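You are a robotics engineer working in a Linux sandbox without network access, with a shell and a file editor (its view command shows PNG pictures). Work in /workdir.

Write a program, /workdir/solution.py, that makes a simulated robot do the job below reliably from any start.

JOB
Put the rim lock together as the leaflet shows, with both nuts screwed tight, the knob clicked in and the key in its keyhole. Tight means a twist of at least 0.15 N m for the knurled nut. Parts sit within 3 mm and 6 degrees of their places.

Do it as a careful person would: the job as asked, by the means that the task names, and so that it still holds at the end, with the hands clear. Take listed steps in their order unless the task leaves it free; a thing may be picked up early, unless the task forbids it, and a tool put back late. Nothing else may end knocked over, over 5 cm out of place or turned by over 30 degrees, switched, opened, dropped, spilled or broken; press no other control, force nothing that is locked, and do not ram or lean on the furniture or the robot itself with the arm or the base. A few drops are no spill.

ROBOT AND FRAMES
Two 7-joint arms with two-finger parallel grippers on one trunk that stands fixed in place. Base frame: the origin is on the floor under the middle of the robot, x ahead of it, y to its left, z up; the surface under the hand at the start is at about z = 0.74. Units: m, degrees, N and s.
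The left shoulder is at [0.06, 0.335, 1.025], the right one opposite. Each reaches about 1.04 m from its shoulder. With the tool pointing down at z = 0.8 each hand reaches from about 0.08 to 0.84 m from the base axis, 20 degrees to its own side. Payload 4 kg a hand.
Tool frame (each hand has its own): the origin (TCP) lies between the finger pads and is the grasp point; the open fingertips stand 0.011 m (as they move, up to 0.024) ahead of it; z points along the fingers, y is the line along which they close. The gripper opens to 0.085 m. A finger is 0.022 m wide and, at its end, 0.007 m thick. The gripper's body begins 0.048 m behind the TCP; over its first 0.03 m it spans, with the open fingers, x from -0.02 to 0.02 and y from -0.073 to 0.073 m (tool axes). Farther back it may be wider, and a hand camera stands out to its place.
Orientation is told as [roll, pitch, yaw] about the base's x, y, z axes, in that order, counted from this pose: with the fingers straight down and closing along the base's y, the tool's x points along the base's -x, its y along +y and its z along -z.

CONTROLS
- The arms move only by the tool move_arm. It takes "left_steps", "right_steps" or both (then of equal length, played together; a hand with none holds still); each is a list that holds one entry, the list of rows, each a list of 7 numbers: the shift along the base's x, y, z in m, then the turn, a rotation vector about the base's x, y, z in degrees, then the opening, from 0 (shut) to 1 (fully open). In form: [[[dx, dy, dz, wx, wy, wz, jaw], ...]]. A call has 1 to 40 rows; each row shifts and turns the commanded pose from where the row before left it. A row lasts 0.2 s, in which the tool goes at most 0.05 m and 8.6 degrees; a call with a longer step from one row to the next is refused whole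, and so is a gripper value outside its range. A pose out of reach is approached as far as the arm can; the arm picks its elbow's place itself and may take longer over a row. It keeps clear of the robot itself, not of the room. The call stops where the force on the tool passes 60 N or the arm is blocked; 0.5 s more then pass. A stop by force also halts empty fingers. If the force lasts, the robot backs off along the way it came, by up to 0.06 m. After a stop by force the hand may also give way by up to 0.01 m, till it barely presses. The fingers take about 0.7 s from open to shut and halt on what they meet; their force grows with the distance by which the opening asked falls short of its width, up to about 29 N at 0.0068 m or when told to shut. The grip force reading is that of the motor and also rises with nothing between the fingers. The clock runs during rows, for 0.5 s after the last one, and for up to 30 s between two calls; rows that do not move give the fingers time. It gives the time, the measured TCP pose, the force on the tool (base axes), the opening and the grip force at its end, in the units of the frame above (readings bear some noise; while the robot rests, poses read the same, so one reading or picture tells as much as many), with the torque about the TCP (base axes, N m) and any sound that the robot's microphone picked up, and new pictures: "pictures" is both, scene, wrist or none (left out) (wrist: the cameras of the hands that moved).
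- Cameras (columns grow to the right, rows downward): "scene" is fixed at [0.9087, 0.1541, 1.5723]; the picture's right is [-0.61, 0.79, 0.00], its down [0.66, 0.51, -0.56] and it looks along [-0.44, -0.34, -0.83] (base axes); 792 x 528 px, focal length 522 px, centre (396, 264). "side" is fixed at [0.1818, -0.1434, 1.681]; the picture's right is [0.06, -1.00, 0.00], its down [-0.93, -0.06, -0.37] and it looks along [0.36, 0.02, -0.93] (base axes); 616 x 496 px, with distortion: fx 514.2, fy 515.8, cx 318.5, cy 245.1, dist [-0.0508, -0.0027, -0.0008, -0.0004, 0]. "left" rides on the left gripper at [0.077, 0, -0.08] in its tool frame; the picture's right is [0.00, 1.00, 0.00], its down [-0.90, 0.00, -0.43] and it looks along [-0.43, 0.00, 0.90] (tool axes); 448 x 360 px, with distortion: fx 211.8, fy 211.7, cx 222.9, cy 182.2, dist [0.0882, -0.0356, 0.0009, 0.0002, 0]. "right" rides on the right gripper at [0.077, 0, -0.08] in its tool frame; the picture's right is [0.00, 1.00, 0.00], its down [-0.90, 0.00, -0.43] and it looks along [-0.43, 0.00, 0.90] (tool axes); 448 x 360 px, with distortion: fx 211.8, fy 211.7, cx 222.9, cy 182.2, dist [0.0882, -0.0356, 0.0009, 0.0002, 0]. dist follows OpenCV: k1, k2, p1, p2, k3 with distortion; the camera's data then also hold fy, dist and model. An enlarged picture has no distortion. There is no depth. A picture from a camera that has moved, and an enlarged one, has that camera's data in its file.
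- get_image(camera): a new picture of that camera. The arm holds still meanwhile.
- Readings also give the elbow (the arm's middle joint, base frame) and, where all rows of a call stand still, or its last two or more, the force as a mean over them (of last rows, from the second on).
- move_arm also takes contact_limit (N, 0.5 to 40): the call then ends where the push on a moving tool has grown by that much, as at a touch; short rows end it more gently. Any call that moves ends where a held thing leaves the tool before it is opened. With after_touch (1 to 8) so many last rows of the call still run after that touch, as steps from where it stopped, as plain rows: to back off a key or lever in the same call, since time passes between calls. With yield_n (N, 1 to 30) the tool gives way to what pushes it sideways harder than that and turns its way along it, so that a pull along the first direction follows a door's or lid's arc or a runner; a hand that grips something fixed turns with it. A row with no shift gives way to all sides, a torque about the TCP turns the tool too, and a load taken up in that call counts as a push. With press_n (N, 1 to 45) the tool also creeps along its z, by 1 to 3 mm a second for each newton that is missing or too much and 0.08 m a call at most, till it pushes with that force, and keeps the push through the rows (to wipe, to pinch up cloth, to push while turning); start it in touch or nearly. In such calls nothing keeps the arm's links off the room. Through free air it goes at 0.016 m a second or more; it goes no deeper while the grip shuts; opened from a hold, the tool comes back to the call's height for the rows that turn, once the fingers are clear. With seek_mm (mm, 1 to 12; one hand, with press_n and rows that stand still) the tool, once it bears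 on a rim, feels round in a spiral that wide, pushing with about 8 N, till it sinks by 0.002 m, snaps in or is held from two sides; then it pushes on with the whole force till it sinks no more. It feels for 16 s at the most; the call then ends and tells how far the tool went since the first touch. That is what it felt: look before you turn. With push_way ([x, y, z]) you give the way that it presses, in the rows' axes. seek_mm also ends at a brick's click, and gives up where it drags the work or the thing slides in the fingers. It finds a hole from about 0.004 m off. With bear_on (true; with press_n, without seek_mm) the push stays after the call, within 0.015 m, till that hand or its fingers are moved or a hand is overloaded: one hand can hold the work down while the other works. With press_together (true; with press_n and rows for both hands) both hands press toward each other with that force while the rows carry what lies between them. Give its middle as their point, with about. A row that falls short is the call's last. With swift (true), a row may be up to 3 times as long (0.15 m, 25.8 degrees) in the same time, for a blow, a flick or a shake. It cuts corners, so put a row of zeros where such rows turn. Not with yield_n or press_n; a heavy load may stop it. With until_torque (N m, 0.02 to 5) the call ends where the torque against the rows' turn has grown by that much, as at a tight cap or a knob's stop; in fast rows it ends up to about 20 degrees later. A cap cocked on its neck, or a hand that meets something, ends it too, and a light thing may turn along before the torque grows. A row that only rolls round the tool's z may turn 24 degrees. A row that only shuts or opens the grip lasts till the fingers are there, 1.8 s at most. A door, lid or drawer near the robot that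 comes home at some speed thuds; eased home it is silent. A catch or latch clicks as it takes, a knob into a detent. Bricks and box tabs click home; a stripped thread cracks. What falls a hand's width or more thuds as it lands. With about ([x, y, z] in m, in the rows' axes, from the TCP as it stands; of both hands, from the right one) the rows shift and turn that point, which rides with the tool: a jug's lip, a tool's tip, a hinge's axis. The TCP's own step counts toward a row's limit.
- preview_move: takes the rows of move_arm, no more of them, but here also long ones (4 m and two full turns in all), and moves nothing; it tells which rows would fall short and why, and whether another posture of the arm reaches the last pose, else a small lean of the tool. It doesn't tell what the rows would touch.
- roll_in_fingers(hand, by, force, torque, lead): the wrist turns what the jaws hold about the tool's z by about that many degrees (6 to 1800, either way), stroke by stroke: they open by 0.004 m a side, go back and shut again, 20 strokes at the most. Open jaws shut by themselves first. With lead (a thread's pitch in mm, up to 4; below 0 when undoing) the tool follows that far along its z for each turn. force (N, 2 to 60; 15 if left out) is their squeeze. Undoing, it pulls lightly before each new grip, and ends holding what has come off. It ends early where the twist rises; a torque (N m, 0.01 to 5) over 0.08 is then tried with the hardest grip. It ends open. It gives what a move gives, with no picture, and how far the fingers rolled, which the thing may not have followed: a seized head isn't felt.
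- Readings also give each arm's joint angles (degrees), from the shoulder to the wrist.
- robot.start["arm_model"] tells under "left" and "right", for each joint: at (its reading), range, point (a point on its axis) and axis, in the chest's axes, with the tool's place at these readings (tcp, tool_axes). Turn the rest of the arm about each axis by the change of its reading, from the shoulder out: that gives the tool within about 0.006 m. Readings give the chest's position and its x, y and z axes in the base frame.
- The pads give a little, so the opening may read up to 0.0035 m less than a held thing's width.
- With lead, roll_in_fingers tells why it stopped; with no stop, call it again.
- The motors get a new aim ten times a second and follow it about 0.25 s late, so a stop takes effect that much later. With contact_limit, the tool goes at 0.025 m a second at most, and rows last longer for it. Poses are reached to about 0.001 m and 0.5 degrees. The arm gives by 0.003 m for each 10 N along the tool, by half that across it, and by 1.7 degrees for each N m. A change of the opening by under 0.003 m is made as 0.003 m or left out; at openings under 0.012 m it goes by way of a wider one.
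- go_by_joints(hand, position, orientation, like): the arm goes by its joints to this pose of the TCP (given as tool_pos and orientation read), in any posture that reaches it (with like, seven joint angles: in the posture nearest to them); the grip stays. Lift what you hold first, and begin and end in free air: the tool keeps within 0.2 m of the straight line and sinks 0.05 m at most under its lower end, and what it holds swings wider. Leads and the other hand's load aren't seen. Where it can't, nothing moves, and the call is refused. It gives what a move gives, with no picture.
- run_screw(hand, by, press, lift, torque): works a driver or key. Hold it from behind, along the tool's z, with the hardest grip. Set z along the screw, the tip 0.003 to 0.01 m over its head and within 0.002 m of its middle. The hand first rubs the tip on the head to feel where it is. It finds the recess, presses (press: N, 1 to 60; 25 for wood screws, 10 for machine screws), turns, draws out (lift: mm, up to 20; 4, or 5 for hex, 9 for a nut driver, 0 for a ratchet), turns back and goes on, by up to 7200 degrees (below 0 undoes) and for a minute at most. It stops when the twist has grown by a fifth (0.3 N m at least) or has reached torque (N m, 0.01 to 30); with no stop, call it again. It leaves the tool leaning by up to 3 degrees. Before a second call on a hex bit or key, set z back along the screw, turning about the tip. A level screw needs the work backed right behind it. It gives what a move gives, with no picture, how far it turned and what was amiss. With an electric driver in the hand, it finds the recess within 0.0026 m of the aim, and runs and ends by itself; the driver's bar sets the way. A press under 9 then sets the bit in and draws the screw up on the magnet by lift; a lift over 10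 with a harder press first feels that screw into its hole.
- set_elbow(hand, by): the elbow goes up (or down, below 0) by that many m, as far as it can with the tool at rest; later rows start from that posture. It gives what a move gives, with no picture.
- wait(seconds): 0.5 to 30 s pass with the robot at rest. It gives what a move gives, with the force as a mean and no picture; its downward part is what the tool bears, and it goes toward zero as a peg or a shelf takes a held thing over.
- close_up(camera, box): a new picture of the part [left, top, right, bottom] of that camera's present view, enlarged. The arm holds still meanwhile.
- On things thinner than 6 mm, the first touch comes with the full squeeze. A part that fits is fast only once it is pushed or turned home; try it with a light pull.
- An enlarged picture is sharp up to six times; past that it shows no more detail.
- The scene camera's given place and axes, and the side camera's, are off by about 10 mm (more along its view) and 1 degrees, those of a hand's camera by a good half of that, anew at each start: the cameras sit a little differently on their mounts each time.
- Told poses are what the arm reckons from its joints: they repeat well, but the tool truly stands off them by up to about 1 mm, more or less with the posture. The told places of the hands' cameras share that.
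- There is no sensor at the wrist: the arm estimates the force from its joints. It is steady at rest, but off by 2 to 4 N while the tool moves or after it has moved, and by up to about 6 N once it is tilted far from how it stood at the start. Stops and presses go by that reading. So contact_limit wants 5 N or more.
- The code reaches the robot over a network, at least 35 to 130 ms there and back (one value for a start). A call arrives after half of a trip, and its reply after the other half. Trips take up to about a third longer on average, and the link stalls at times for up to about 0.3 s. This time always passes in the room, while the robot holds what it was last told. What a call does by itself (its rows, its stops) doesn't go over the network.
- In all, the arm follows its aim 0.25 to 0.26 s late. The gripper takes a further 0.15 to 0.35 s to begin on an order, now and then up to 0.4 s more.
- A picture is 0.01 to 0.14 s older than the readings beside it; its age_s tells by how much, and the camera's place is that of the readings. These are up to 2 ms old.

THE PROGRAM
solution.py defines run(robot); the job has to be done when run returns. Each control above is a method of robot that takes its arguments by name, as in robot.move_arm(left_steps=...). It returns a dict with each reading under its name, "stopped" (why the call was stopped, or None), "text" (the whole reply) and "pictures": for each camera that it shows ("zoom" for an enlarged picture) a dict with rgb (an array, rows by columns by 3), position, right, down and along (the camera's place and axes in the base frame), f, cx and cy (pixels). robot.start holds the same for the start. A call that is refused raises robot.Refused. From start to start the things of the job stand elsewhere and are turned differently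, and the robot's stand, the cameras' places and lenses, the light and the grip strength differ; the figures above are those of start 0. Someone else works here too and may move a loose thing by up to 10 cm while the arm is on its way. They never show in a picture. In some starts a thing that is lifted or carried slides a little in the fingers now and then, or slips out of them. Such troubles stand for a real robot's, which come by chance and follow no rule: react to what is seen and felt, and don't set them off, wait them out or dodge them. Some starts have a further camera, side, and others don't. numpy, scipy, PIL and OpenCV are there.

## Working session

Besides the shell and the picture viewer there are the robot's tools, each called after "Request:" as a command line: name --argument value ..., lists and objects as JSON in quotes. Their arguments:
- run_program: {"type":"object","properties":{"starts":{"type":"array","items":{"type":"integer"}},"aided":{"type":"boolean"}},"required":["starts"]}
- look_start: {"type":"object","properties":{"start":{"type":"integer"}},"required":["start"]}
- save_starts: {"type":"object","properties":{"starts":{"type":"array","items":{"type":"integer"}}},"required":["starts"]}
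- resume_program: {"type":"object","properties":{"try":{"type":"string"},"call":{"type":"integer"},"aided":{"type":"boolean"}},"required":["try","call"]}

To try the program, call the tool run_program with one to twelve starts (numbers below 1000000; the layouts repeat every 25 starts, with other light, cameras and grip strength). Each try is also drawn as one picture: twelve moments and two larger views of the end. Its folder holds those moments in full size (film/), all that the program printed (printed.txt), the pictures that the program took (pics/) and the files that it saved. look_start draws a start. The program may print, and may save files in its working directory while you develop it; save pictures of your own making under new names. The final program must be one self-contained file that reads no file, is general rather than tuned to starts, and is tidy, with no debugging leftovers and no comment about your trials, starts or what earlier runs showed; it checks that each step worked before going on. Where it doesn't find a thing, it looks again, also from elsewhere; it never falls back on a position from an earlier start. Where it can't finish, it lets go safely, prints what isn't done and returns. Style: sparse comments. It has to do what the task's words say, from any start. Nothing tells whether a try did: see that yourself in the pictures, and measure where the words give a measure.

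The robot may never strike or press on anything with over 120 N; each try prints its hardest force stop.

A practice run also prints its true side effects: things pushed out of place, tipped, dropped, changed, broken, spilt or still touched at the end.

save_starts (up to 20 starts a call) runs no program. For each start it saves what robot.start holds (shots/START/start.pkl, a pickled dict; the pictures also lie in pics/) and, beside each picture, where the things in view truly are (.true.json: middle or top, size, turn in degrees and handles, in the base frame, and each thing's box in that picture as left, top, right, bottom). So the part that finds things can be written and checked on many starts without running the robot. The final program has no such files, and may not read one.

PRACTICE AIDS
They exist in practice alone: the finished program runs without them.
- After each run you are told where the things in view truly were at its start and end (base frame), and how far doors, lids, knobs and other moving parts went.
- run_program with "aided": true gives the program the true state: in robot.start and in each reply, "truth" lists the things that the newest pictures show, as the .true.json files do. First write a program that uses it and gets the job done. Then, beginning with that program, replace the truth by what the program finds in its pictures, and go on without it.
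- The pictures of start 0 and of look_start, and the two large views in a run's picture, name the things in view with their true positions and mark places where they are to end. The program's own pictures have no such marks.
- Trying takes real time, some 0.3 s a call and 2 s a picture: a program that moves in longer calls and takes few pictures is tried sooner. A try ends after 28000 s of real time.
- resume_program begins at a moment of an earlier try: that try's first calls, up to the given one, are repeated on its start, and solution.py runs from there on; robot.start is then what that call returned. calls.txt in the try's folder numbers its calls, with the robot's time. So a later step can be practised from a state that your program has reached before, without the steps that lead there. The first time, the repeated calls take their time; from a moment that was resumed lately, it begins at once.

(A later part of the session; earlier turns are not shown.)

```bash
cd /workdir; ls; wc -l src/*; cat build; cat devhook.py; ls runs | tail -20
```

```text
__pycache__
base0.py
build
data
dev.py
devhook.py
kin0.py
kin1.py
pics
py
runs
shots
show.py
solution.py
src
src_v1
src_v2
start0
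tmp
tools.py
truths.py
   84 src/a_geom.py
  141 src/b_mesh.py
  157 src/c_shapes.py
  206 src/d_fit.py
  105 src/e_find.py
  174 src/f_arm.py
   46 src/g_terrain.py
  127 src/h_parts.py
  270 src/i_bench.py
  132 src/j_plan.py
  441 src/k_job.py
 1883 total
#!/bin/bash
# ./build [extra dev files]: joins src into solution.py
cd /workdir; cat src/[a-y]_*.py "$@" > solution.py; python3 -m py_compile solution.py && wc -l solution.py
import pickle as _pk, time as _time
np.set_printoptions(precision=2,suppress=True,linewidth=220)
_N=[0]
_LF=open('log.txt','w');_TR=[None];_print=print
def LOG(*a):_print('%4.0f'%_time.process_time(),*a,flush=True,file=_LF)
def print(*a):
    LOG('!!',*a)
    if not str(a[0]).startswith('Trying'):_print(*a)
def TRUTH(name,c):
    L=[t for t in (_TR[0] or []) if t['name']==name]
    if L:return min(L,key=lambda t:np.linalg.norm(np.array(t['centre'])-c))
def DUMP(tag,view,bench=None,**extra):
    _N[0]+=1
    if bench is not None:extra.update(case=bench.case,poses=[p.T for p in bench.parts])
    _pk.dump(dict(tag=tag,png=cv2.imencode('.png',view.rgb)[1],f=view.f,c=view.c,tool=view.tool,camera=inv(view.tool)@view.T,width=view.width,truth=_TR[0],**extra),open('v%03d.pkl'%_N[0],'wb'))
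    if tag!='survey':
        kind,name=tag.split(' ',1);e=''
        if 'held' in extra:
            T=view.tool@extra['held'][1];P=_K[extra['held'][0]];c=apply(T,P.shape.centre);t=TRUTH(name,c)
            if t:e='ERR tool %s tilt %.0f/%d yaw %.0f/%d'%((c-t['centre'])@view.tool[:3,:3]*1e3,lean(T),t['tilt'],heading(T),t['yaw'])
        elif bench is not None:
            P=next((p for p in bench.parts if p.name==name and not p.placed and p.T is not None),None);t=P and TRUTH(name,P.centre)
            if t:e='ERR %s tilt %.0f/%d yaw %.0f/%d'%((P.centre-t['centre'])*1e3,lean(P.T),t['tilt'],heading(P.T),t['yaw'])
        LOG('      [v%03d %s]'%(_N[0],tag),e)
_K=kit()
import os as _os
class _Count:
    def __init__(s,r,n=0):s._r=r;s.n=n;s.start=r.start;s.Refused=r.Refused
    def __getattr__(s,k):
        f=getattr(s._r,k)
        def g(**kw):
            s.n+=1;r=f(**kw)
            t=r.get('text','')
            if r.get('pictures'):_TR[0]=r.get('truth')
            for l in t.split('\n'):
                if 'sound' in l.lower() or 'heard' in l.lower():LOG('   SOUND',s.n,l[:200])
            return r
        return g
def SAVE(job,tag):
    r=job.arms[0].robot
    LOG('== SAVE',tag,'call',r.n,'clock',job.arms[0].reply.get('clock'),job.arms[1].reply.get('clock'))
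    st={k:v for k,v in r.start.items() if k!='pictures'};st['pictures']={k:dict(v,rgb=np.zeros(v['rgb'].shape,'u1')) for k,v in r.start['pictures'].items() if k in('left','right')}
    _pk.dump(dict(start=st,case=job.case,fix=[T for _,T in job.fixtures],blinds=[T for _,T in job.blinds],parts=[(p.T,p.placed) for p in job.parts],arms=[(a.camera,a.T,a.aim,a.jaw,a.width) for a in job.arms]),open('s%04d.pkl'%r.n,'wb'))
def RESTORE(robot,f):
    d=_pk.load(open(f,'rb'));robot.start=d['start'];job=Job(robot);job.case=d['case']
    job.fixtures=list(zip([job.case_shape,lever_board_shape(),key_board_shape()],d['fix']))
    job.blinds=[(leaflet_room(),T) for T in d['blinds'][:-1]]+[(surroundings(),job.case)]
    for p,(T,pl) in zip(job.parts,d['parts']):p.T,p.placed=T,pl
    job.key.holder=d['fix'][2]@at(25.7, 26, 7.6) @ pose(R=turn(Y, 4))
    for a,x in zip(job.arms,d['arms']):a.camera,a.T,a.aim,a.jaw,a.width=x
    job.map();return job

DROPS=globals().get('DROPS',{})
_carry=Job.carry;_done=set()
def _sab(self,part,plan,target):
    i=self.parts.index(part);arm=plan.arm
    r=np.random.default_rng([i,int(abs(arm.robot.start['left_tool_pos'][0])*1e4),DROPS.get('seed',0)])
    if i not in _done and r.random()<DROPS.get(i,DROPS.get('all',0)):
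        _done.add(i);B=pose(UP*.05)@target@inv(arm.held);f=r.uniform(.05,1)
        T=arm.tool(arm.joints(arm.aim)*(1-f)+f*arm.joints(B))
        T2=T@pose(R=turn([r.normal()*.3,1,0],r.uniform(-1,1)*DROPS.get('tilt',20)))
        T=T2 if np.isfinite(arm.strain(T2)) else T
        load=apply(arm.held,part.shape.points[:600]);pts=np.concatenate([*hand_points(40),load])
        while not(self.terrain.airy(T,pts,12*MM) and apply(T,pts)[:,2].min()>BENCH+LOWEST):T=arm.raised(T,.004)
        self.travel(arm,T,load);LOG('SABOTAGE',part.name,round(f,2),apply(inv(self.case)@arm.T@arm.held,part.shape.centre)*1e3)
        arm.open(arm.width+10);arm.shift(UP*.02);arm.open(0);self.check_hold(part,plan)
    _done.add(i)
    return _carry(self,part,plan,target)
Job.carry=_sab
014_start0
014_start3
014_start6
014_start8
015_start0
016_start0
017_start0
018_start1
018_start10
018_start11
018_start3
018_start4
018_start5
018_start6
018_start9
019_start6
020_start4
020_start5
020_start6
020_start9
```

```bash
cd /workdir; cat src/k_job.py
```

```text
# Moving parts.

class Hands(Bench):
    def goals(self, part):
        return np.array([self.case @ pose(UP * part.drop) @ part.goal @ twin for twin in part.twins])

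    def plan_home(self, part, T):
        return plan_move(self.arms, self.terrain, part, T, self.goals(part), True)

    def free_spots(self, part):
        """Places on the bare bench with room all round, the handiest first."""
        grid = np.array([self.spot(u, v) for u in range(-220, 241, 20) for v in range(-210, 121, 20)])
        radii = np.arange(0.01, part.shape.radius + 0.045, 0.01)
        rings = np.array([ring(circle(0, 0, r, 32), 0) for r in radii])
        clear = (self.terrain.height(grid[:, None, None] + rings) < BENCH + MM).all(2).cumprod(1).sum(1)
        edge = np.maximum(-apply(inv(self.case), grid)[:, 1] - 0.1, 0)
        cost = (len(radii) - clear + 12 * np.abs(grid[:, 0] - 0.48) + 3 * np.linalg.norm(grid - part.centre, axis=1)
                + 20 * edge)
        spots = []
        for k in np.argsort(cost):
            if 0.01 * clear[k] >= part.shape.radius - 0.015 and all(np.linalg.norm(grid[k] - s) > 0.09 for s in spots):
                spots.append(grid[k] * [1, 1, 0] + UP * BENCH)
        return spots[:3]

    def stops(self, part, spot, rest):
        return np.array([pose(spot, turn(UP, a)) @ part.lying(rest) for a in range(0, 360, 30)])

    def plan_stop(self, part, stops):
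        plan = plan_move(self.arms, self.terrain, part, part.T, stops, False)
        return plan if cost_of(plan) < 8 else plan_move(self.arms, self.terrain, part, part.T, stops, False, SKEWS)

    def plan_aside(self, part):
        """The moves that take the part to a place from which it goes easily to its goal."""
        for spot in self.free_spots(part):
            stops = part.holder[None] if part is self.key else self.stops(part, spot, part.rests[0])
            stops = stops[[cost_of(self.plan_home(part, T)) < 7 for T in stops]]
            if len(stops):
                plans = (self.plan_stop(part, stops),)
                if cost_of(*plans) > 8:
                    plans = min(plans, plan_hand_over(self.arms, self.terrain, part, stops, spot),
                                key=lambda p: cost_of(*p))
                if plans[0]:
                    return plans
        return (None,)

    def plan_clear(self, part):
        """A move to a free place, however the part comes to lie."""
        rests = sorted(part.rests[part is self.key:], key=lambda rest: -rest @ part.T[2, :3])
        plans = (self.plan_stop(part, self.stops(part, spot, rest)) for rest in rests for spot in self.free_spots(part))
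        return next(filter(None, plans), None)

    def grasp(self, part, plan):
        self.map()
        self.travel(plan.arm, part.T @ plan.approach @ pose(-UP * HOVER))
        self.shut_on(part, plan, self.near(part), (1.3, 1.3, 0.3, 0.5, 0.5, 1.5))

    def shut_on(self, part, plan, others, spread):
        """Has a last look at the part, and shuts the fingers on it."""
        arm = plan.arm
        arm.open(plan.opening)
        view = arm.photo(around(part.points, 6 * MM), 3)
        T, score = fit(part.shape, part.T, [view], spread, others)
        off = np.linalg.norm(apply(T, part.shape.centre) - part.centre)
        LOG(' hover',round(score,2),(apply(T,part.shape.centre)-part.centre)*1e3,round(angle(inv(part.T)@T),1))  # dev
        part.T = T
        DUMP('hover '+part.name,view,self)  # dev
        part.tried.append(plan.grip)
        if score < 0.36 or off > 2.7 * spread[0] * MM:
            raise Trouble(f'the {part.name} is not where it was')
        tool = T @ plan.approach
        along = tool[:3, 2]
        arm.move(pose(-along * 0.03) @ tool)
        if arm.feel(along * 0.0303):
            short = along @ (tool - arm.T)[:3, 3]
            LOG('   short',short*1e3)  # dev
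            if short > 2 * MM:
                arm.shift(-along * (HOVER - short))
                raise Trouble(f'the fingers met something on the way to the {part.name}')
            arm.shift(-along * 0.8 * MM)
        arm.open(0)
        arm.held = inv(arm.T) @ tool @ inv(plan.grip)
        arm.held[1, 3] = inv(plan.grip)[1, 3]
        part.T = arm.T @ arm.held
        LOG(' closed',round(arm.width,1),plan.width,untwist(inv(tool)@arm.T)*np.repeat([1e3,57.3],3))  # dev
        self.map(part)
        if not 0.5 * plan.width - 1.8 < arm.width < plan.width + 3:
            self.let_go(arm, plan.opening)
            raise Trouble(f'the {part.name} was not gripped')

    def lift(self, part, plan):
        for height, step in (0.012, 4), (0.02, 5):
            stopped = plan.arm.shift(UP * height, step, contact_limit=14)
            self.check_hold(part, plan)
            if stopped:
                plan.arm.feel(UP * (part.T @ plan.grip - plan.arm.T)[2, 3])
                self.let_go(plan.arm, plan.opening)
                raise Trouble(f'the {part.name} does not come free')

    def let_go(self, arm, opening):
        arm.held = None
        arm.open(opening)
        arm.shift(-arm.aim[:3, 2] * 0.015, 5)
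        arm.move(arm.raised(arm.aim, HOVER - 0.015))

    def release(self, part, plan):
        """Opens no wider than there is room for."""
        part.T = plan.arm.T @ plan.arm.held
        roomy = (w for w in plan.width + np.array([9, 5]) if self.terrain.crowding(plan.arm.T, w) < 2)
        self.let_go(plan.arm, next(roomy, plan.width + 3))

    def check_hold(self, part, plan):
        if plan.arm.width < 0.5 * plan.width - 1.8:
            T, plan.arm.held = plan.arm.T @ plan.arm.held, None
            part.T = pose(-UP * max(self.terrain.fall(apply(T, part.shape.points[:800])), 0)) @ T
            raise Trouble(f'the {part.name} slipped out of the fingers')

    def fit_case(self, view, case, *extra):
        """Where the case is by this one view; the arm's reckoning is not quite the same in any two postures."""
        model = self.closed_shape if self.cover.placed else self.case_shape
        others = [(p.shape, case @ inv(self.case) @ p.T) for p in self.parts if p.placed and p is not self.cover]
        seen, score = fit(model, case, [view], (1, 1, 0.5, 0.12, 0.12, 0.3), [*others, *extra], most=500)
        LOG(' case',round(score,2),untwist(inv(case)@seen)*np.repeat([1e3,57.3],3))  # dev
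        return seen if score > 0.35 else case

    def measure(self, part, plan, case=None):
        """Finds how the part sits in the hand and, if one is given, corrects the case's pose by the same picture."""
        arm, model = plan.arm, part.shape
        wanted = around(apply(arm.T @ arm.held, model.points[:800]), 8 * MM)
        if case is not None:
            wanted = np.r_[wanted, np.clip(around(apply(plan.target, model.centre), 0.045),
                                           *around(apply(case, self.case_shape.corners), 0)[[0, -1]])]
        view = arm.photo(wanted, 2.6)
        self.check_hold(part, plan)
        options = dict(held=True, rounds=4, most=400)
        found, score = fit(model, arm.held, [view], (0.6, 0.3, 0.15, 0.4, 1.2, 0.6), **options)
        for slid in (3, 1, 2, 2, 6, 3), (7, 1.5, 5, 4, 16, 6):
            T, support = fit(model, arm.held, [view], slid, **options)
            moved_by = np.linalg.norm(apply(T, model.corners) - apply(found, model.corners), axis=1).max()
            LOG('   slid',round(score,2),round(support,2),round(moved_by*1e3,2))  # dev
            if support > score + (0.01 if moved_by > 1.6 * MM else 0.06):
                found, score = T, support
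            if score > 0.6:
                break
        LOG(' held',round(score,2),(apply(found,model.centre)-apply(arm.held,model.centre))*1e3,untwist(found@inv(arm.held))[3:]*57.3)  # dev
        if case is not None:
            case = self.fit_case(view, case, (model, arm.T @ found))
        DUMP('held '+part.name,view,local=case,held=(self.parts.index(part),found))  # dev
        if score > 0.33:
            arm.held = found
        elif case is not None:
            raise Trouble(f'the {part.name} is not seen in the hand')
        return case

    def carry(self, part, plan, target):
        """Brings the part to just above target, clear of everything; returns that height."""
        load = apply(plan.arm.held, part.shape.points[:600])
        points = np.concatenate([*hand_points(round(plan.width)), load])
        tool = target @ inv(plan.arm.held)
        height = next((h for h in np.arange(0.015, 0.2, 0.002)
                       if self.terrain.airy(pose(UP * h) @ tool, points, 7 * MM)), 0.2)
        for _ in range(3):
            stopped = self.travel(plan.arm, pose(UP * height) @ tool, load)
            self.check_hold(part, plan)
            if not stopped:
                return height
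        raise Trouble(f'the {part.name} could not be carried')

    def hand_over(self, part, first, second):
        giver, taker = first.arm, second.arm
        self.carry(part, first, first.target)
        self.measure(part, first)
        part.T = giver.T @ giver.held
        self.swing(taker, part.T @ second.grip @ pose(-UP * APART))
        taker.move(part.T @ second.grip @ pose(-UP * HOVER))
        try:
            self.shut_on(part, second, [(hand_shape(round(giver.width)), giver.T)], (2, 2, 2, 3, 3, 3))
        except Trouble:
            taker.shift(taker.aim[:3, 2] * (HOVER - APART))
            raise
        giver.held = None
        giver.open(first.width + 8)
        giver.shift(-giver.aim[:3, 2] * 0.02, 4)
        giver.shift(giver.aim[:3, 2] * (0.02 - APART))

    def set_down(self, part, plan, target):
        arm = plan.arm
        height = self.carry(part, plan, target)
        self.measure(part, plan)
        tool = target @ inv(arm.held)
        if np.isinf(arm.strain(tool)):
            tool = pose(-UP * height) @ arm.aim
        arm.move(pose(UP * height) @ tool, 5)
        arm.feel(-UP * (height + 2 * MM), 2)
        self.check_hold(part, plan)
        self.release(part, plan)

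    def insert(self, part, plan):
        """Lowers the part into its place and keeps hold of it."""
        arm, lead_in = plan.arm, pose(X * part.lead_in)
        seat = lead_in @ inv(self.case) @ plan.target
        height = self.carry(part, plan, self.case @ seat)
        case = self.measure(part, plan, self.case)

        def tool(above, tweak=np.eye(4)):
            T = pose(UP * above) @ case @ tweak @ seat @ inv(arm.held)
            if np.isinf(arm.strain(T)) or angle(plan.grip @ arm.held) > (4 if part in self.nuts else 14):
                raise Trouble(f'the {part.name} has turned in the fingers')
            return T

        if height > part.entry + 4 * MM:
            arm.move(tool(height), 5)
            if arm.feel(UP * (part.entry - height)):
                arm.shift(UP * 4 * MM)
        middle = pose(part.goal[:3, 3])
        for x, y, yaw in (0, 0, 0), (0, 0, 0), (0.6, 0.7, 8), (-0.6, -0.7, -8), (0.6, -0.7, 16), (-0.6, 0.7, -16):
            tweak = middle @ at(x, y, 0, yaw * (part is self.knob)) @ inv(middle)
            if 'OFFSET' in globals():tweak=at(*OFFSET.get(part.name,()))@tweak  # dev
            arm.move(tool(part.entry), 3)
            case = self.measure(part, plan, case)
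            aim = tool(0, tweak)
            arm.move(pose(UP * part.entry) @ aim, 3)
            if part not in self.nuts:
                arm.trim(pose(UP * part.entry) @ aim, arm.held[:3, 3])
            short = self.lower(part, plan, aim)
            if short < part.proud:
                if part.lead_in:
                    arm.shift(UP * 1.2 * MM - case[:3, 0] * part.lead_in, 1)
                return
            arm.shift(UP * (part.entry - short), 3)
        raise Trouble(f'the {part.name} does not go in')

    def lower(self, part, plan, tool):
        """Goes down till the part bears on something, and feels for a peg's hole; returns how far it falls short."""
        arm, past = plan.arm, (not part.drop) * 2 * MM
        for may_seek in part.peg, False:
            touched = arm.feel(UP * (tool[2, 3] - past - arm.aim[2, 3]), 2)
            self.check_hold(part, plan)
            short = arm.T[2, 3] - tool[2, 3]
            LOG(' down',bool(touched),'short %.2f'%(short*1e3),'miss',(apply(arm.T,arm.held[:3,3])-apply(tool,arm.held[:3,3]))[:2]*1e3,'F',arm.force)  # dev
            if not (may_seek and touched and short > (1.2 * MM if part is self.follower else part.proud - 0.6 * MM)):
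                break
            arm.press(8, seek_mm=2.5)
        return short


# The job.

class Job(Hands):
    def misfit(self, part):
        """How far the part is from its goal: across and in height (mm), and in turn (degrees)."""
        T = inv(self.case) @ part.T
        shift = (apply(T, part.shape.centre) - apply(part.goal, part.shape.centre)) / MM
        if part is self.spring:
            shift[0] /= 2
        skew = angle(inv(part.goal) @ T)
        if part.rolls:
            cosine = T[:3, 2] @ part.goal[:3, 2]
            skew = np.degrees(np.arccos(min(1, abs(cosine) if part is self.spring else cosine)))
        LOG(' misfit',part.name,shift,round(skew,1))  # dev
        return np.hypot(*shift[:2]), shift[2], skew

    def seated(self, part, views):
        """Whether these views show the part in its place."""
        guess = min((self.case @ part.goal @ twin for twin in part.twins), key=lambda T: angle(inv(T) @ part.T))
        part.placed, others = False, self.near(part)
        for view in views:
            view.T = self.case @ inv(self.fit_case(view, self.case, (part.shape, guess))) @ view.T
        guesses = [guess, part.T] + [guess @ A for A in part.alikes if part is not self.knob]
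        part.T, score = likeliest(fit(part.shape, T, views, (1.2, 1.2, 0.6 * len(views), 1.5, 1.5, 2), others, play=0.15)
                                  for T in guesses)
        for v in views:DUMP('seated '+part.name,v,self)  # dev
        across, height, skew = self.misfit(part)
        LOG(' seated',round(score,2))  # dev
        good = score > 0.36 and across < 2 and abs(height) < 1.8 and skew < 5
        if good:
            part.T = guess
        return good

    def review(self, part):
        self.map()
        return self.seated(part, self.close_looks(part, 0.03))

    def confirm(self, part, arm):
        """Looks from where the hand is and, if that leaves a doubt, from two other sides."""
        return self.seated(part, [arm.photo(around(part.points, 0.025), 2.6)]) or self.review(part)

    def tighten(self, part, plan):
        """Screws the nut down; true if its twist rose with the nut on the cover."""
        arm = plan.arm
        for _ in range(5):
            stopped = arm.roll(1800, TIGHT)
            height = (arm.T @ arm.held - self.case @ part.goal)[2, 3]
            LOG('   height',height*1e3)  # dev
            if stopped or height < -4 * MM:
                break
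        self.release(part, plan)
        return 'torque asked' in stopped

    def click(self, part):
        """Presses the knob home with shut fingers; true once it has been heard to snap in."""
        self.map()
        top = apply(part.T, UP * part.shape.hi[2])
        poses = np.array([pose(top, turn(UP, yaw) @ turn(Y, tilt) @ DOWNWARD) @ pose(-UP * (tip(0) + 25) * MM)
                          for yaw in range(0, 360, 30) for tilt in (0, -8, 8)])
        costs = [arm.strain(poses) + 8 * awkwardness(poses) + arm.parked for arm in self.arms]
        arm = self.go_to_see([(cost, arm, T) for arm, row in zip(self.arms, costs) for cost, T in zip(row, poses)
                              if np.isfinite(cost)], gap=0)
        arm.open(0)
        if arm.feel(arm.aim[:3, 2] * 0.032, 2):
            for force in 28, 38:
                arm.press(force)
                if self.snapped():
                    break
        arm.move(arm.raised(arm.aim, HOVER), 5)
        return arm

    def snapped(self):
        return any(sound in arm.heard for arm in self.arms for sound in ('snap', 'click'))

    def in_the_way(self, other, part):
        """Whether a loose part lies in the case, or under any of this one's place."""
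        u, v, _ = apply(inv(self.case), other.centre) / MM
        room = np.concatenate([apply(self.case @ pose(X * x) @ part.goal, part.shape.points) for x in (0, part.lead_in)])
        return (abs(u) < 73 and abs(v) < 50) or Terrain([(other.shape, other.T)], 0).gap(room, 5) < 2 * MM

    def transfer(self, part, plan, second=None, final=False):
        """Takes the part to the plan's target; if that fails with the part in hand, it goes back where it lay."""
        for q in filter(None,(plan,second)):LOG('PLAN' if final else 'PASS' if second else 'ASIDE',part.name,q.arm.side,round(q.cost,1),'open',q.width,round(q.opening,1),'tilts',round(180-lean(part.T@q.approach)),round(180-lean(q.target@q.grip)),'skew',round(angle(inv(q.grip)@q.approach)),'tip',apply(q.grip,UP*tip(q.width)*MM)*1e3,'to',apply(inv(self.case)@q.target,part.shape.centre)*1e3,q.target[2,:3])  # dev
        self.grasp(part, plan)
        origin = part.T
        try:
            self.lift(part, plan)
            if second:
                self.hand_over(part, plan, second)
                plan, origin = second, second.target
            if final:
                self.insert(part, plan)
            else:
                self.set_down(part, plan, plan.target)
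        except Trouble:
            if plan.arm.held is not None:
                self.set_down(part, plan, origin)
            raise

    def clear_away(self, part):
        self.locate(part)
        self.map(part)
        plan = self.plan_clear(part)
        if plan is None:
            raise Trouble(f'the {part.name} is in the way and cannot be gripped')
        self.transfer(part, plan)

    def plan_or_prepare(self, part):
        """A plan that takes the part to its goal; or None, after a move that should make one possible."""
        for other in self.loose(part):
            if self.in_the_way(other, part):
                return self.clear_away(other)
        self.map(part)
        plan = self.plan_home(part, part.T)
        aside = self.plan_aside(part) if cost_of(plan) > 7 else (None,)
        if cost_of(*aside) + 2 < cost_of(plan):
            return self.transfer(part, *aside)
        if plan:
            return plan
        if clear := self.plan_clear(part):
            return self.transfer(part, clear)
        for other in sorted(self.loose(part), key=lambda p: np.linalg.norm(p.centre - part.centre))[:3]:
            self.map(part, other)
            if self.plan_clear(part):
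                return self.clear_away(other)
        raise Trouble(f'there is no way to grip the {part.name}')

    def install(self, part):
        """One try at one step of the leaflet; true if the step is done."""
        self.locate(part)
        across, height, skew = self.misfit(part)
        started = across < 3 and skew < 7 and height < (9 if part in self.nuts else 4.5)
        if started and part not in self.nuts and part is not self.knob and self.review(part):
            return True
        if part is self.knob and started:
            arm = self.click(part)
            return self.confirm(part, arm) and (self.snapped() or part.attempts > 3)
        plan = self.plan_or_prepare(part)
        if plan is None:
            return False
        if part is self.knob:
            for arm in self.arms:
                arm.heard = ''
        if started and part in self.nuts:
            self.grasp(part, plan)
        else:
            self.transfer(part, plan, final=True)
        if part in self.nuts:
            tight = self.tighten(part, plan)
            return self.confirm(part, plan.arm) and tight
        self.release(part, plan)
        if part is self.knob:
            arm = self.click(part)
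            return self.confirm(part, arm) and self.snapped()
        return self.confirm(part, plan.arm)

    def assemble(self):
        while part := next((p for p in self.parts if not p.placed), None):
            SAVE(self,part.name)  # dev
            part.attempts += 1
            if part.attempts > 9:
                raise Trouble(f'the {part.name} could not be put in its place')
            try:
                part.placed = self.install(part)
                if part.placed:
                    for earlier in self.looked_over_after(part):
                        earlier.placed = self.review(earlier)
            except Trouble as trouble:
                print(f'Trying again: {trouble}.')

    def looked_over_after(self, part):
        """The parts that lie loose in the case and may have been shifted by then."""
        return {'latch bolt': [self.spring], 'blued lever': self.parts[:3]}.get(part.name, [])

    def stand_clear(self):
        for arm in self.arms:
            if arm.held is not None:
                arm.feel(-UP * 0.15, 2)
                self.let_go(arm, arm.width + 10)
        self.map() if self.fixtures else None
        for arm in self.arms:
            self.park(arm)


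def run(robot):
    robot=_Count(robot,globals().get('CALL',0))  # dev
    job = Job(robot)
    try:
        if 'RESUME' in globals():job=RESTORE(robot,RESUME);job.get_bearings=lambda:0  # dev
        job.get_bearings()
        job.assemble()
    except (Trouble, robot.Refused) as trouble:
        print(f'Giving up: {trouble}.')
    job.stand_clear()
    undone = [part.name for part in job.parts if not part.placed]
    print('Not in place: ' + ', '.join(undone) + '.' if undone else 'The lock is assembled.')
```

```bash
cd /workdir; cat src/a_geom.py src/b_mesh.py src/c_shapes.py
```

```text
"""Assembles the rim lock: finds each part by fitting its edges to hand-camera pictures, then places it."""
import collections
import functools
import itertools

import cv2
import numpy as np
from scipy import ndimage
from scipy.optimize import least_squares
from scipy.spatial.transform import Rotation

MM, BENCH = 1e-3, 0.74
X, Y, UP = np.eye(3)


class Trouble(Exception):
    """A step has gone wrong."""


# Rigid motions, as 4 x 4 matrices.

def pose(p=(0, 0, 0), R=np.eye(3)):
    T = np.eye(4)
    T[:3, :3], T[:3, 3] = R, p
    return T


def turn(axis, degrees):
    return Rotation.from_rotvec(unit(np.array(axis, float)) * degrees, degrees=True).as_matrix()


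def at(x=0, y=0, z=0, yaw=0):
    return pose(np.array([x, y, z]) * MM, turn(UP, yaw))


def inv(T):
    return pose(-T[:3, :3].T @ T[:3, 3], T[:3, :3].T)


def apply(T, pts):
    return np.asarray(pts) @ T[:3, :3].T + T[:3, 3]


def unit(v):
    return v / (np.linalg.norm(v, axis=-1, keepdims=True) + 1e-12)


def twist(x):
    return pose(x[:3], Rotation.from_rotvec(x[3:]).as_matrix())


def untwist(T):
    return np.r_[T[:3, 3], Rotation.from_matrix(T[:3, :3]).as_rotvec()]


def angle(R):
    return np.degrees(Rotation.from_matrix(R[:3, :3]).magnitude())


def heading(T):
    return np.degrees(np.arctan2(T[1, 0], T[0, 0]))


def lean(T):
    return np.degrees(np.arccos(np.clip(T[2, 2], -1, 1)))


def wrap(a, period=360):
    return (a + period / 2) % period - period / 2


def swing(a, b):
    """The smallest rotation that takes direction a to direction b."""
    axis = np.cross(a, b)
    return turn(axis + 1e-9 * Y, np.degrees(np.arctan2(np.linalg.norm(axis), np.dot(a, b))))


def around(points, margin):
    """The corners of the upright box that holds these points with a margin at the sides."""
    points = np.atleast_2d(points)
    grow = np.array([margin, margin, 0])
    return np.array(list(itertools.product(*zip(points.min(0) - grow, points.max(0) + grow))))


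# Shapes, in mm. A solid is a stack of rings; a model is a list of solids.

DARK, STEEL, BRASS, BLUE, WOOD = range(5)


def circle(x, y, r, n=24):
    a = np.arange(n) * 2 * np.pi / n
    return np.c_[x + r * np.cos(a), y + r * np.sin(a)]


def rect(x0, x1, y0, y1):
    return np.array([[x0, y0], [x1, y0], [x1, y1], [x0, y1]], float)


def ring(outline, z):
    return np.c_[outline, np.full(len(outline), z)]


def prism(colour, outline, z0, z1, *holes):
    loops = [np.array(outline, float)] + [np.array(h, float)[::-1] for h in holes]
    return colour, [np.array([ring(o, z0), ring(o, z1)]) for o in loops]


def box(colour, x0, x1, y0, y1, z0, z1, *holes):
    return prism(colour, rect(x0, x1, y0, y1), z0, z1, *holes)


def lathe(colour, x, y, profile, *holes, n=24):
    bores = prism(colour, [], profile[0][1], profile[-1][1], *holes)[1][1:] if holes else []
    return colour, [np.array([ring(circle(x, y, r, n), z) for r, z in profile])] + bores


def wire(colour, path, r, across):
    t = unit(np.gradient(path, axis=0))
    a = unit(np.cross(t, across))
    c = circle(0, 0, r, 12)
    return colour, [path[:, None] + c[:, :1] * a[:, None] + c[:, 1:] * np.cross(t, a)[:, None]]


def moved(solid, T):
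    return solid[0], [apply(T, r * MM) / MM for r in solid[1]]


class Model:
    """Faces for ray casting, and points along every edge that can show in a picture."""

    def __init__(self, solids, spacing=0.8):
        self.solids, self.faces = [], []
        edges = []
        for colour, stacks in solids:
            stacks = [s * MM for s in stacks]
            caps = [unit(np.cross(r, np.roll(r, -1, 0)).sum(0)) for r in (stacks[0][0], stacks[0][-1])]
            caps[0] = -caps[0]
            tris, normals, signs, starts = [], [], [], []
            for s in stacks:
                nxt = np.roll(s, -1, 1)
                n = unit(np.cross(nxt[1:] - s[:-1], s[1:] - nxt[:-1]))
                around = np.concatenate([np.broadcast_to(caps[0], n[:1].shape), n,
                                         np.broadcast_to(caps[1], n[:1].shape)])
                for e in ((s, nxt, around[:-1], around[1:]), (s[:-1], s[1:], np.roll(n, 1, 1), n)):
                    edges.append(np.stack(e, 2).reshape(-1, 4, 3))
                quads = np.stack([s[:-1], nxt[:-1], nxt[1:], s[:-1], nxt[1:], s[1:]], 2).reshape(-1, 3, 3)
                starts += range(len(signs), len(signs) + len(quads), 2)
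                tris.append(quads)
                normals += list(n.reshape(-1, 3))
                signs += [1] * len(quads)
            self.faces += [stacks[0][[0, -1]], tris[0]]
            for end, n in zip((0, -1), caps):
                rim = np.concatenate([np.stack([s[end], np.roll(s[end], -1, 0)], 1) for s in stacks])
                hub = np.broadcast_to(stacks[0][end].mean(0), (len(rim), 1, 3))
                area = np.cross(rim[:, 0] - hub[:, 0], rim[:, 1] - hub[:, 0]) @ n
                starts.append(len(signs))
                tris.append(np.concatenate([hub, rim], 1))
                normals.append(n)
                signs += list(np.sign(area) * (1 if end else -1))
            tris = np.concatenate(tris)
            lo, hi = tris.min((0, 1)), tris.max((0, 1))
            self.solids.append((colour, tris, np.array(signs, np.int8), np.array(starts), np.array(normals), lo, hi))
        self.edges = np.concatenate(edges)
        a, b, n1, n2 = self.edges.transpose(1, 0, 2)
        bend = (n1 * n2).sum(1)
        length = np.linalg.norm(b - a, axis=1)
        count = np.where((bend < 0.9999) & (length > 0.2 * MM), np.ceil(length / (spacing * MM)), 0).astype(int)
        k = np.repeat(np.arange(len(a)), count)
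        order = np.random.default_rng(0).permutation(len(k))
        t = ((np.arange(len(k)) - (np.cumsum(count) - count)[k] + 0.5) / count[k])[order]
        k = k[order]
        self.edge, self.frac = k, t
        self.points = a[k] + t[:, None] * (b - a)[k]
        self.tangent, self.n1, self.n2 = unit(b - a)[k], n1[k], n2[k]
        self.sharp = bend[k] < np.cos(np.radians(38))
        self.lo = np.min([s[5] for s in self.solids], 0)
        self.hi = np.max([s[6] for s in self.solids], 0)
        self.centre = (self.lo + self.hi) / 2
        self.corners = np.array(list(itertools.product(*zip(self.lo, self.hi))))
        self.radius = np.linalg.norm(self.points - self.centre, axis=1).max()

    def cast(self, eye, rays):
        """Per ray: the first hit, in lengths of that ray, and the colour there."""
        depth, colours = np.full(len(rays), np.inf), np.full(len(rays), -1)
        step = 1 / np.where(np.abs(rays) < 1e-12, 1e-12, rays)
        for colour, tris, signs, starts, normals, lo, hi in self.solids:
            t0, t1 = (lo - eye) * step, (hi - eye) * step
            k = np.flatnonzero(np.minimum(t0, t1).max(1) <= np.maximum(t0, t1).min(1))
            if not len(k):
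                continue
            v = tris - eye
            d = rays[k].astype(np.float32)
            sides = [d @ np.cross(v[:, i - 1], v[:, i]).T.astype(np.float32) > 0 for i in range(3)]
            inside = (sides[0] == sides[1]) & (sides[1] == sides[2])
            hit = np.add.reduceat(inside * signs, starts, axis=1) > 0
            offset = (v[starts, 0] * normals).sum(1)
            i, j = np.nonzero(hit & (offset < 0))
            t = offset[j] / np.minimum((rays[k[i]] * normals[j]).sum(1), -1e-12)
            first = np.full(len(rays), np.inf)
            np.minimum.at(first, k[i], t)
            colours[first < depth] = colour
            depth = np.minimum(depth, first)
        return depth, colours

    def outline(self, eye):
        """The edge points that are creases or silhouettes as seen from eye."""
        to_eye = eye - self.points
        f1, f2 = (to_eye * self.n1).sum(1) > 0, (to_eye * self.n2).sum(1) > 0
        return np.flatnonzero((f1 != f2) | (self.sharp & f1))


def cast(bodies, eye, rays):
    depth, colours = np.full(len(rays), np.inf), np.full(len(rays), -1)
    for model, T in bodies:
        d, c = model.cast(apply(inv(T), eye), rays @ T[:3, :3])
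        colours = np.where(d < depth, c, colours)
        depth = np.minimum(depth, d)
    return depth, colours


def in_sight(bodies, eye, points, slack=0.6 * MM):
    rays = points - eye
    return cast(bodies, eye, rays)[0] > 1 - slack / np.linalg.norm(rays, axis=1)


# The kit. In the case's frame x points to the bolts' openings, y to the latch's side, and z = 0 on the bench.

FLOOR, RIM = 14.5, 36
POSTS, PINS, HUB, KEYHOLE = [(-58, -34), (58, 2)], [(0, -24), (26, -24)], (-24, 2), (16, -1)
PITCH, THREAD, TIGHT = 3.51, 1, 0.3


def case_shape(closed=False):
    inner = [(-72.1, -49.1), (72.1, -49.1), (72.1, -35.8), (75, -35.8), (75, -12.2), (72.1, -12.2), (72.1, 17.4),
             (75, 17.4), (75, 36.8), (72.1, 36.8), (72.1, 49.1), (-72.1, 49.1)]
    wall = [(75, 36.8), (75, 52), (-75, 52), (-75, -52), (75, -52), (75, -35.8), (72.1, -35.8), (72.1, -49.1),
            (-72.1, -49.1), (-72.1, 49.1), (72.1, 49.1), (72.1, 36.8)]
    lugs = [(x, y, 20.4) for x in (-66, -46) for y in (20.1, 34.2)] + [(2.2, y, 21.5) for y in (21.1, 33.3)]
    outside = [box(WOOD, -81.8, 64.9, -65.6, 65.6, 0, 11.5),
               *[lathe(STEEL, *p, [(3, 35.8), (3, 45.2), (2, 46.3)], n=16) for p in POSTS]]
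    if closed:
        return Model([*outside, box(DARK, -75, 75, -52, 52, 11.5, RIM), *[moved(s, at(z=RIM)) for s in cover_solids()]])
    return Model([
        *outside, prism(DARK, inner, 11.5, FLOOR, circle(*HUB, 6.8), circle(*KEYHOLE, 3.8)),
        prism(DARK, wall, 11.5, RIM), box(DARK, 72.1, 75, -12.2, 17.4, 11.5, RIM),
        *[lathe(DARK, *p, [(4.5, FLOOR), (4.5, 35.8)]) for p in POSTS],
        *[lathe(DARK, *p, [(3, FLOOR), (3, 28.6), (1.4, 30.7)], n=16) for p in PINS],
        lathe(DARK, -17.8, 15.6, [(2, FLOOR), (2, 21.2), (0.5, 23.2)], n=12),
        *[box(DARK, x - 2.7, x + 2.7, y - 1.4, y + 1.4, FLOOR, top) for x, y, top in lugs]])


def lever_board_shape():
    return Model([
        box(WOOD, -49.5, 49.5, -62, 62, 0, 7.6), box(WOOD, 19, 43, 4, 39.5, 7.6, 11.4, circle(31, 16, 6.7)),
        *[box(WOOD, -37, 7.4, y - 5.8, y + 5.8, 7.6, 17) for y in (0, -38)],
        *[box(WOOD, x - 2.7, x + 2.7, y - 1.4, y + 1.4, 7.6, 14) for x in (-27.2, -7.3) for y in (32.9, 46.8)]])


def key_board_shape():
    return Model([
        box(WOOD, -49.5, 46, -61.6, 61.6, 0, 7.6),
        box(WOOD, -34, -6.2, 12.2, 39.9, 7.6, 38.7, rect(-24.9, -15.7, 21.5, 30.7)),
        box(WOOD, 13.8, 45.5, 14.2, 37.9, 7.6, 31.7, rect(22, 37.6, 22.4, 30.1)),
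        *[lathe(WOOD, x, -31.8, [(2.5, 7.6), (2.5, 15), (1, 17)], n=12) for x in (-24.4, 22.5)]])


def leaflet_shape():
    """Its foot, and the lowest row of its panels."""
    lines = [(-210, 210, 0, 94), (-201, 201, 7.5, 7.6), (85, 163, 14, 76)]
    lines += [(x, x + 0.1, 7.5, 93) for x in (-201, -99, 53, 201)]
    return Model([moved(box(WOOD, *b, -0.2, 0), pose(R=turn([1, 0, 0], 62))) for b in lines], 3)


def leaflet_room():
    """Steps that hold the whole leaflet."""
    return Model([box(WOOD, -215, 215, z * 0.53 - 5, 200, 0, z + 12) for z in range(0, 270, 12)], 50)


def surroundings():
    """Room for what stands on either side of the work place, and the bench's edges."""
    return Model([box(WOOD, -700, -292, -52, 82, 0, 76), box(WOOD, -700, -305, -72, 96, 0, 25),
                  box(WOOD, -700, -297, -162, -102, 0, 50),
                  box(WOOD, -700, -430, -260, 200, 0, 60), box(WOOD, 320, 700, 200, 500, 0, 280),
                  box(WOOD, 320, 700, -420, -275, 0, 150), box(WOOD, 258, 273, -260, 400, -1, 0),
                  box(WOOD, -700, 320, -420, -257, -1, 0)], 50)


def spring_shape():
    turns = np.linspace(-4.9, 4.9, 148)
    z = np.interp(turns, [-4.9, -4.2, 4.2, 4.9], [-15.6, -4.2 * PITCH, 4.2 * PITCH, 15.6])
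    path = np.c_[4.4 * np.cos(2 * np.pi * turns), 4.4 * np.sin(2 * np.pi * turns), z]
    return Model([wire(STEEL, path, 0.55, UP)])


def latch_shape():
    bar = [(-63.8, -12.9), (-55.1, -12.9), (-55.1, -3.8), (32, -3.8), (32, 3.8), (-63.8, 3.8)]
    head = [(32, -8.7), (50.9, -8.7), (61.9, 6.6), (61.9, 8.8), (32, 8.8)]
    return Model([prism(STEEL, bar, 0, 10.4), prism(BRASS, head, 0, 14)])


def follower_shape():
    square = rect(-4.3, 4.3, -4.3, 4.3)
    return Model([lathe(BRASS, 0, 0, [(6, 0), (6, 2.7)], square),
                  lathe(BRASS, 0, 0, [(8.9, 2.7), (8.9, 19.6), (8.4, 20.3)], square),
                  box(BRASS, -3.3, 3.3, 8.2, 18.2, 2.7, 10.6)])


def dead_bolt_shape():
    return Model([box(STEEL, -9.7, 52.4, -9.8, 9.8, 0, 5.7, circle(0, 0, 3.6), circle(26, 0, 3.6)),
                  box(STEEL, 52.4, 75.8, -10.8, 10.8, 0, 14)])


def lever_shape(colour, side):
    outline = [(-8.9, -4.8), (-8, -6.9), (-5.8, -8.2), (5.9, -9.9), (34, -9.9), (35.4, -9.4), (35.9, -7.9), (35.9, 8),
               (35.5, 9.4), (34, 9.9), (18.2, 9.9), (5.8, 7.8), (-5.4, 7.8), (-7.6, 7.1), (-8.9, 4.7)]
    gate = np.array([(12, 1.4), (22.5, 1.4), (22.5, -3.6), (29.6, -3.6), (29.6, 3.6), (23.1, 3.6), (23.1, 4.6),
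                     (12, 4.6)])
    return Model([prism(colour, outline, 0, 4, circle(0, 0, 3.5), (gate * [1, side])[::side])])


def cover_solids():
    keyhole = np.r_[circle(*KEYHOLE, 3.5)[3:-2], [(18.9, -3), (28.3, -3), (28.3, 1), (18.9, 1)]]
    return [box(DARK, -75, 75, -52, 52, 0, 2, keyhole, circle(*HUB, 6.2), *[circle(*p, 3.5) for p in POSTS]),
            lathe(DARK, *HUB, [(13, 2), (13, 14)], circle(*HUB, 6.2), n=32)]


def nut_shape():
    bore = circle(0, 0, 3.1)
    return Model([lathe(BRASS, 0, 0, [(7, 0), (7, 5)], bore),
                  lathe(BRASS, 0, 0, [(12.6, 5), (12.6, 10.5), (11.6, 12.9)], bore, n=32)])


def knob_shape():
    profile = [(11, 30), (11, 34), (7.5, 37), (7.5, 44), (16, 47.3), (22, 55), (22, 61.5), (17.3, 68.5), (8, 71.4),
               (1, 72)]
    return Model([box(STEEL, -3.8, 3.8, -3.8, 3.8, 0, 30), lathe(BRASS, 0, 0, profile, n=32)])


def key_shape():
    a = np.linspace(-np.pi / 2, 1.5 * np.pi, 25)
    return Model([lathe(STEEL, 0, 0, [(3, 0), (3, 44.1), (4, 44.8), (4, 46.7), (2.8, 50.8)], n=16),
                  box(STEEL, 2.6, 11.2, -1.5, 1.5, 4.1, 14.5),
                  wire(STEEL, np.c_[10.5 * np.cos(a), 0 * a, 59.9 + 9.3 * np.sin(a)], 2.15, [0, 1, 0])])


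def tip(width):
    """How far the fingertips stand ahead of the TCP at this opening, in mm."""
    return np.sqrt(57 ** 2 - (width / 2 - 5.5) ** 2) - 32.7


def hand_blocks(width):
    w, t = width / 2, tip(width)
    right = [(-11, 11, w, w + 7, t - 38, t), (-7.5, 7.5, w + 7, w + 13.5, t - 38, t - 6.5)]
    fingers = right + [(x0, x1, -y1, -y0, z0, z1) for x0, x1, y0, y1, z0, z1 in right]
    steps = (15, w + 33, t - 55, t - 38), (20, 0.71 * w + 45, t - 72, t - 55), (20, 0.3 * w + 62, -100, t - 72)
    links = [(-x, x, -y, y, z0, z1) for x, y, z0, z1 in steps]
    rest = [(-55, 40, -42, 42, -170, -85), (57, 99, -18, 18, -125, -80), (40, 86, -45, 45, -175, -125),
            (-50, 50, -50, 50, -370, -170)]
    return fingers, links, rest


def skin(blocks, spacing):
    points = []
    for b in blocks:
        ends = np.reshape(b, (3, 2))
        grid = np.stack(np.meshgrid(*[np.linspace(lo, hi, int((hi - lo) / spacing) + 2) for lo, hi in ends]), -1)
        points.append(grid[((grid == ends[:, 0]) | (grid == ends[:, 1])).any(-1)])
    return np.concatenate(points) * MM


@functools.cache
def hand_points(width):
    fingers, links, rest = hand_blocks(width)
    return skin(fingers, 3.5), np.r_[skin(links, 9), skin(rest, 16)]


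@functools.cache
def hand_shape(width):
    fingers, links, _ = hand_blocks(width)
    return Model([box(DARK, *(np.array(b) + [-1, 1, -.3, .3, 0, 1])) for b in fingers + links], spacing=50)
```

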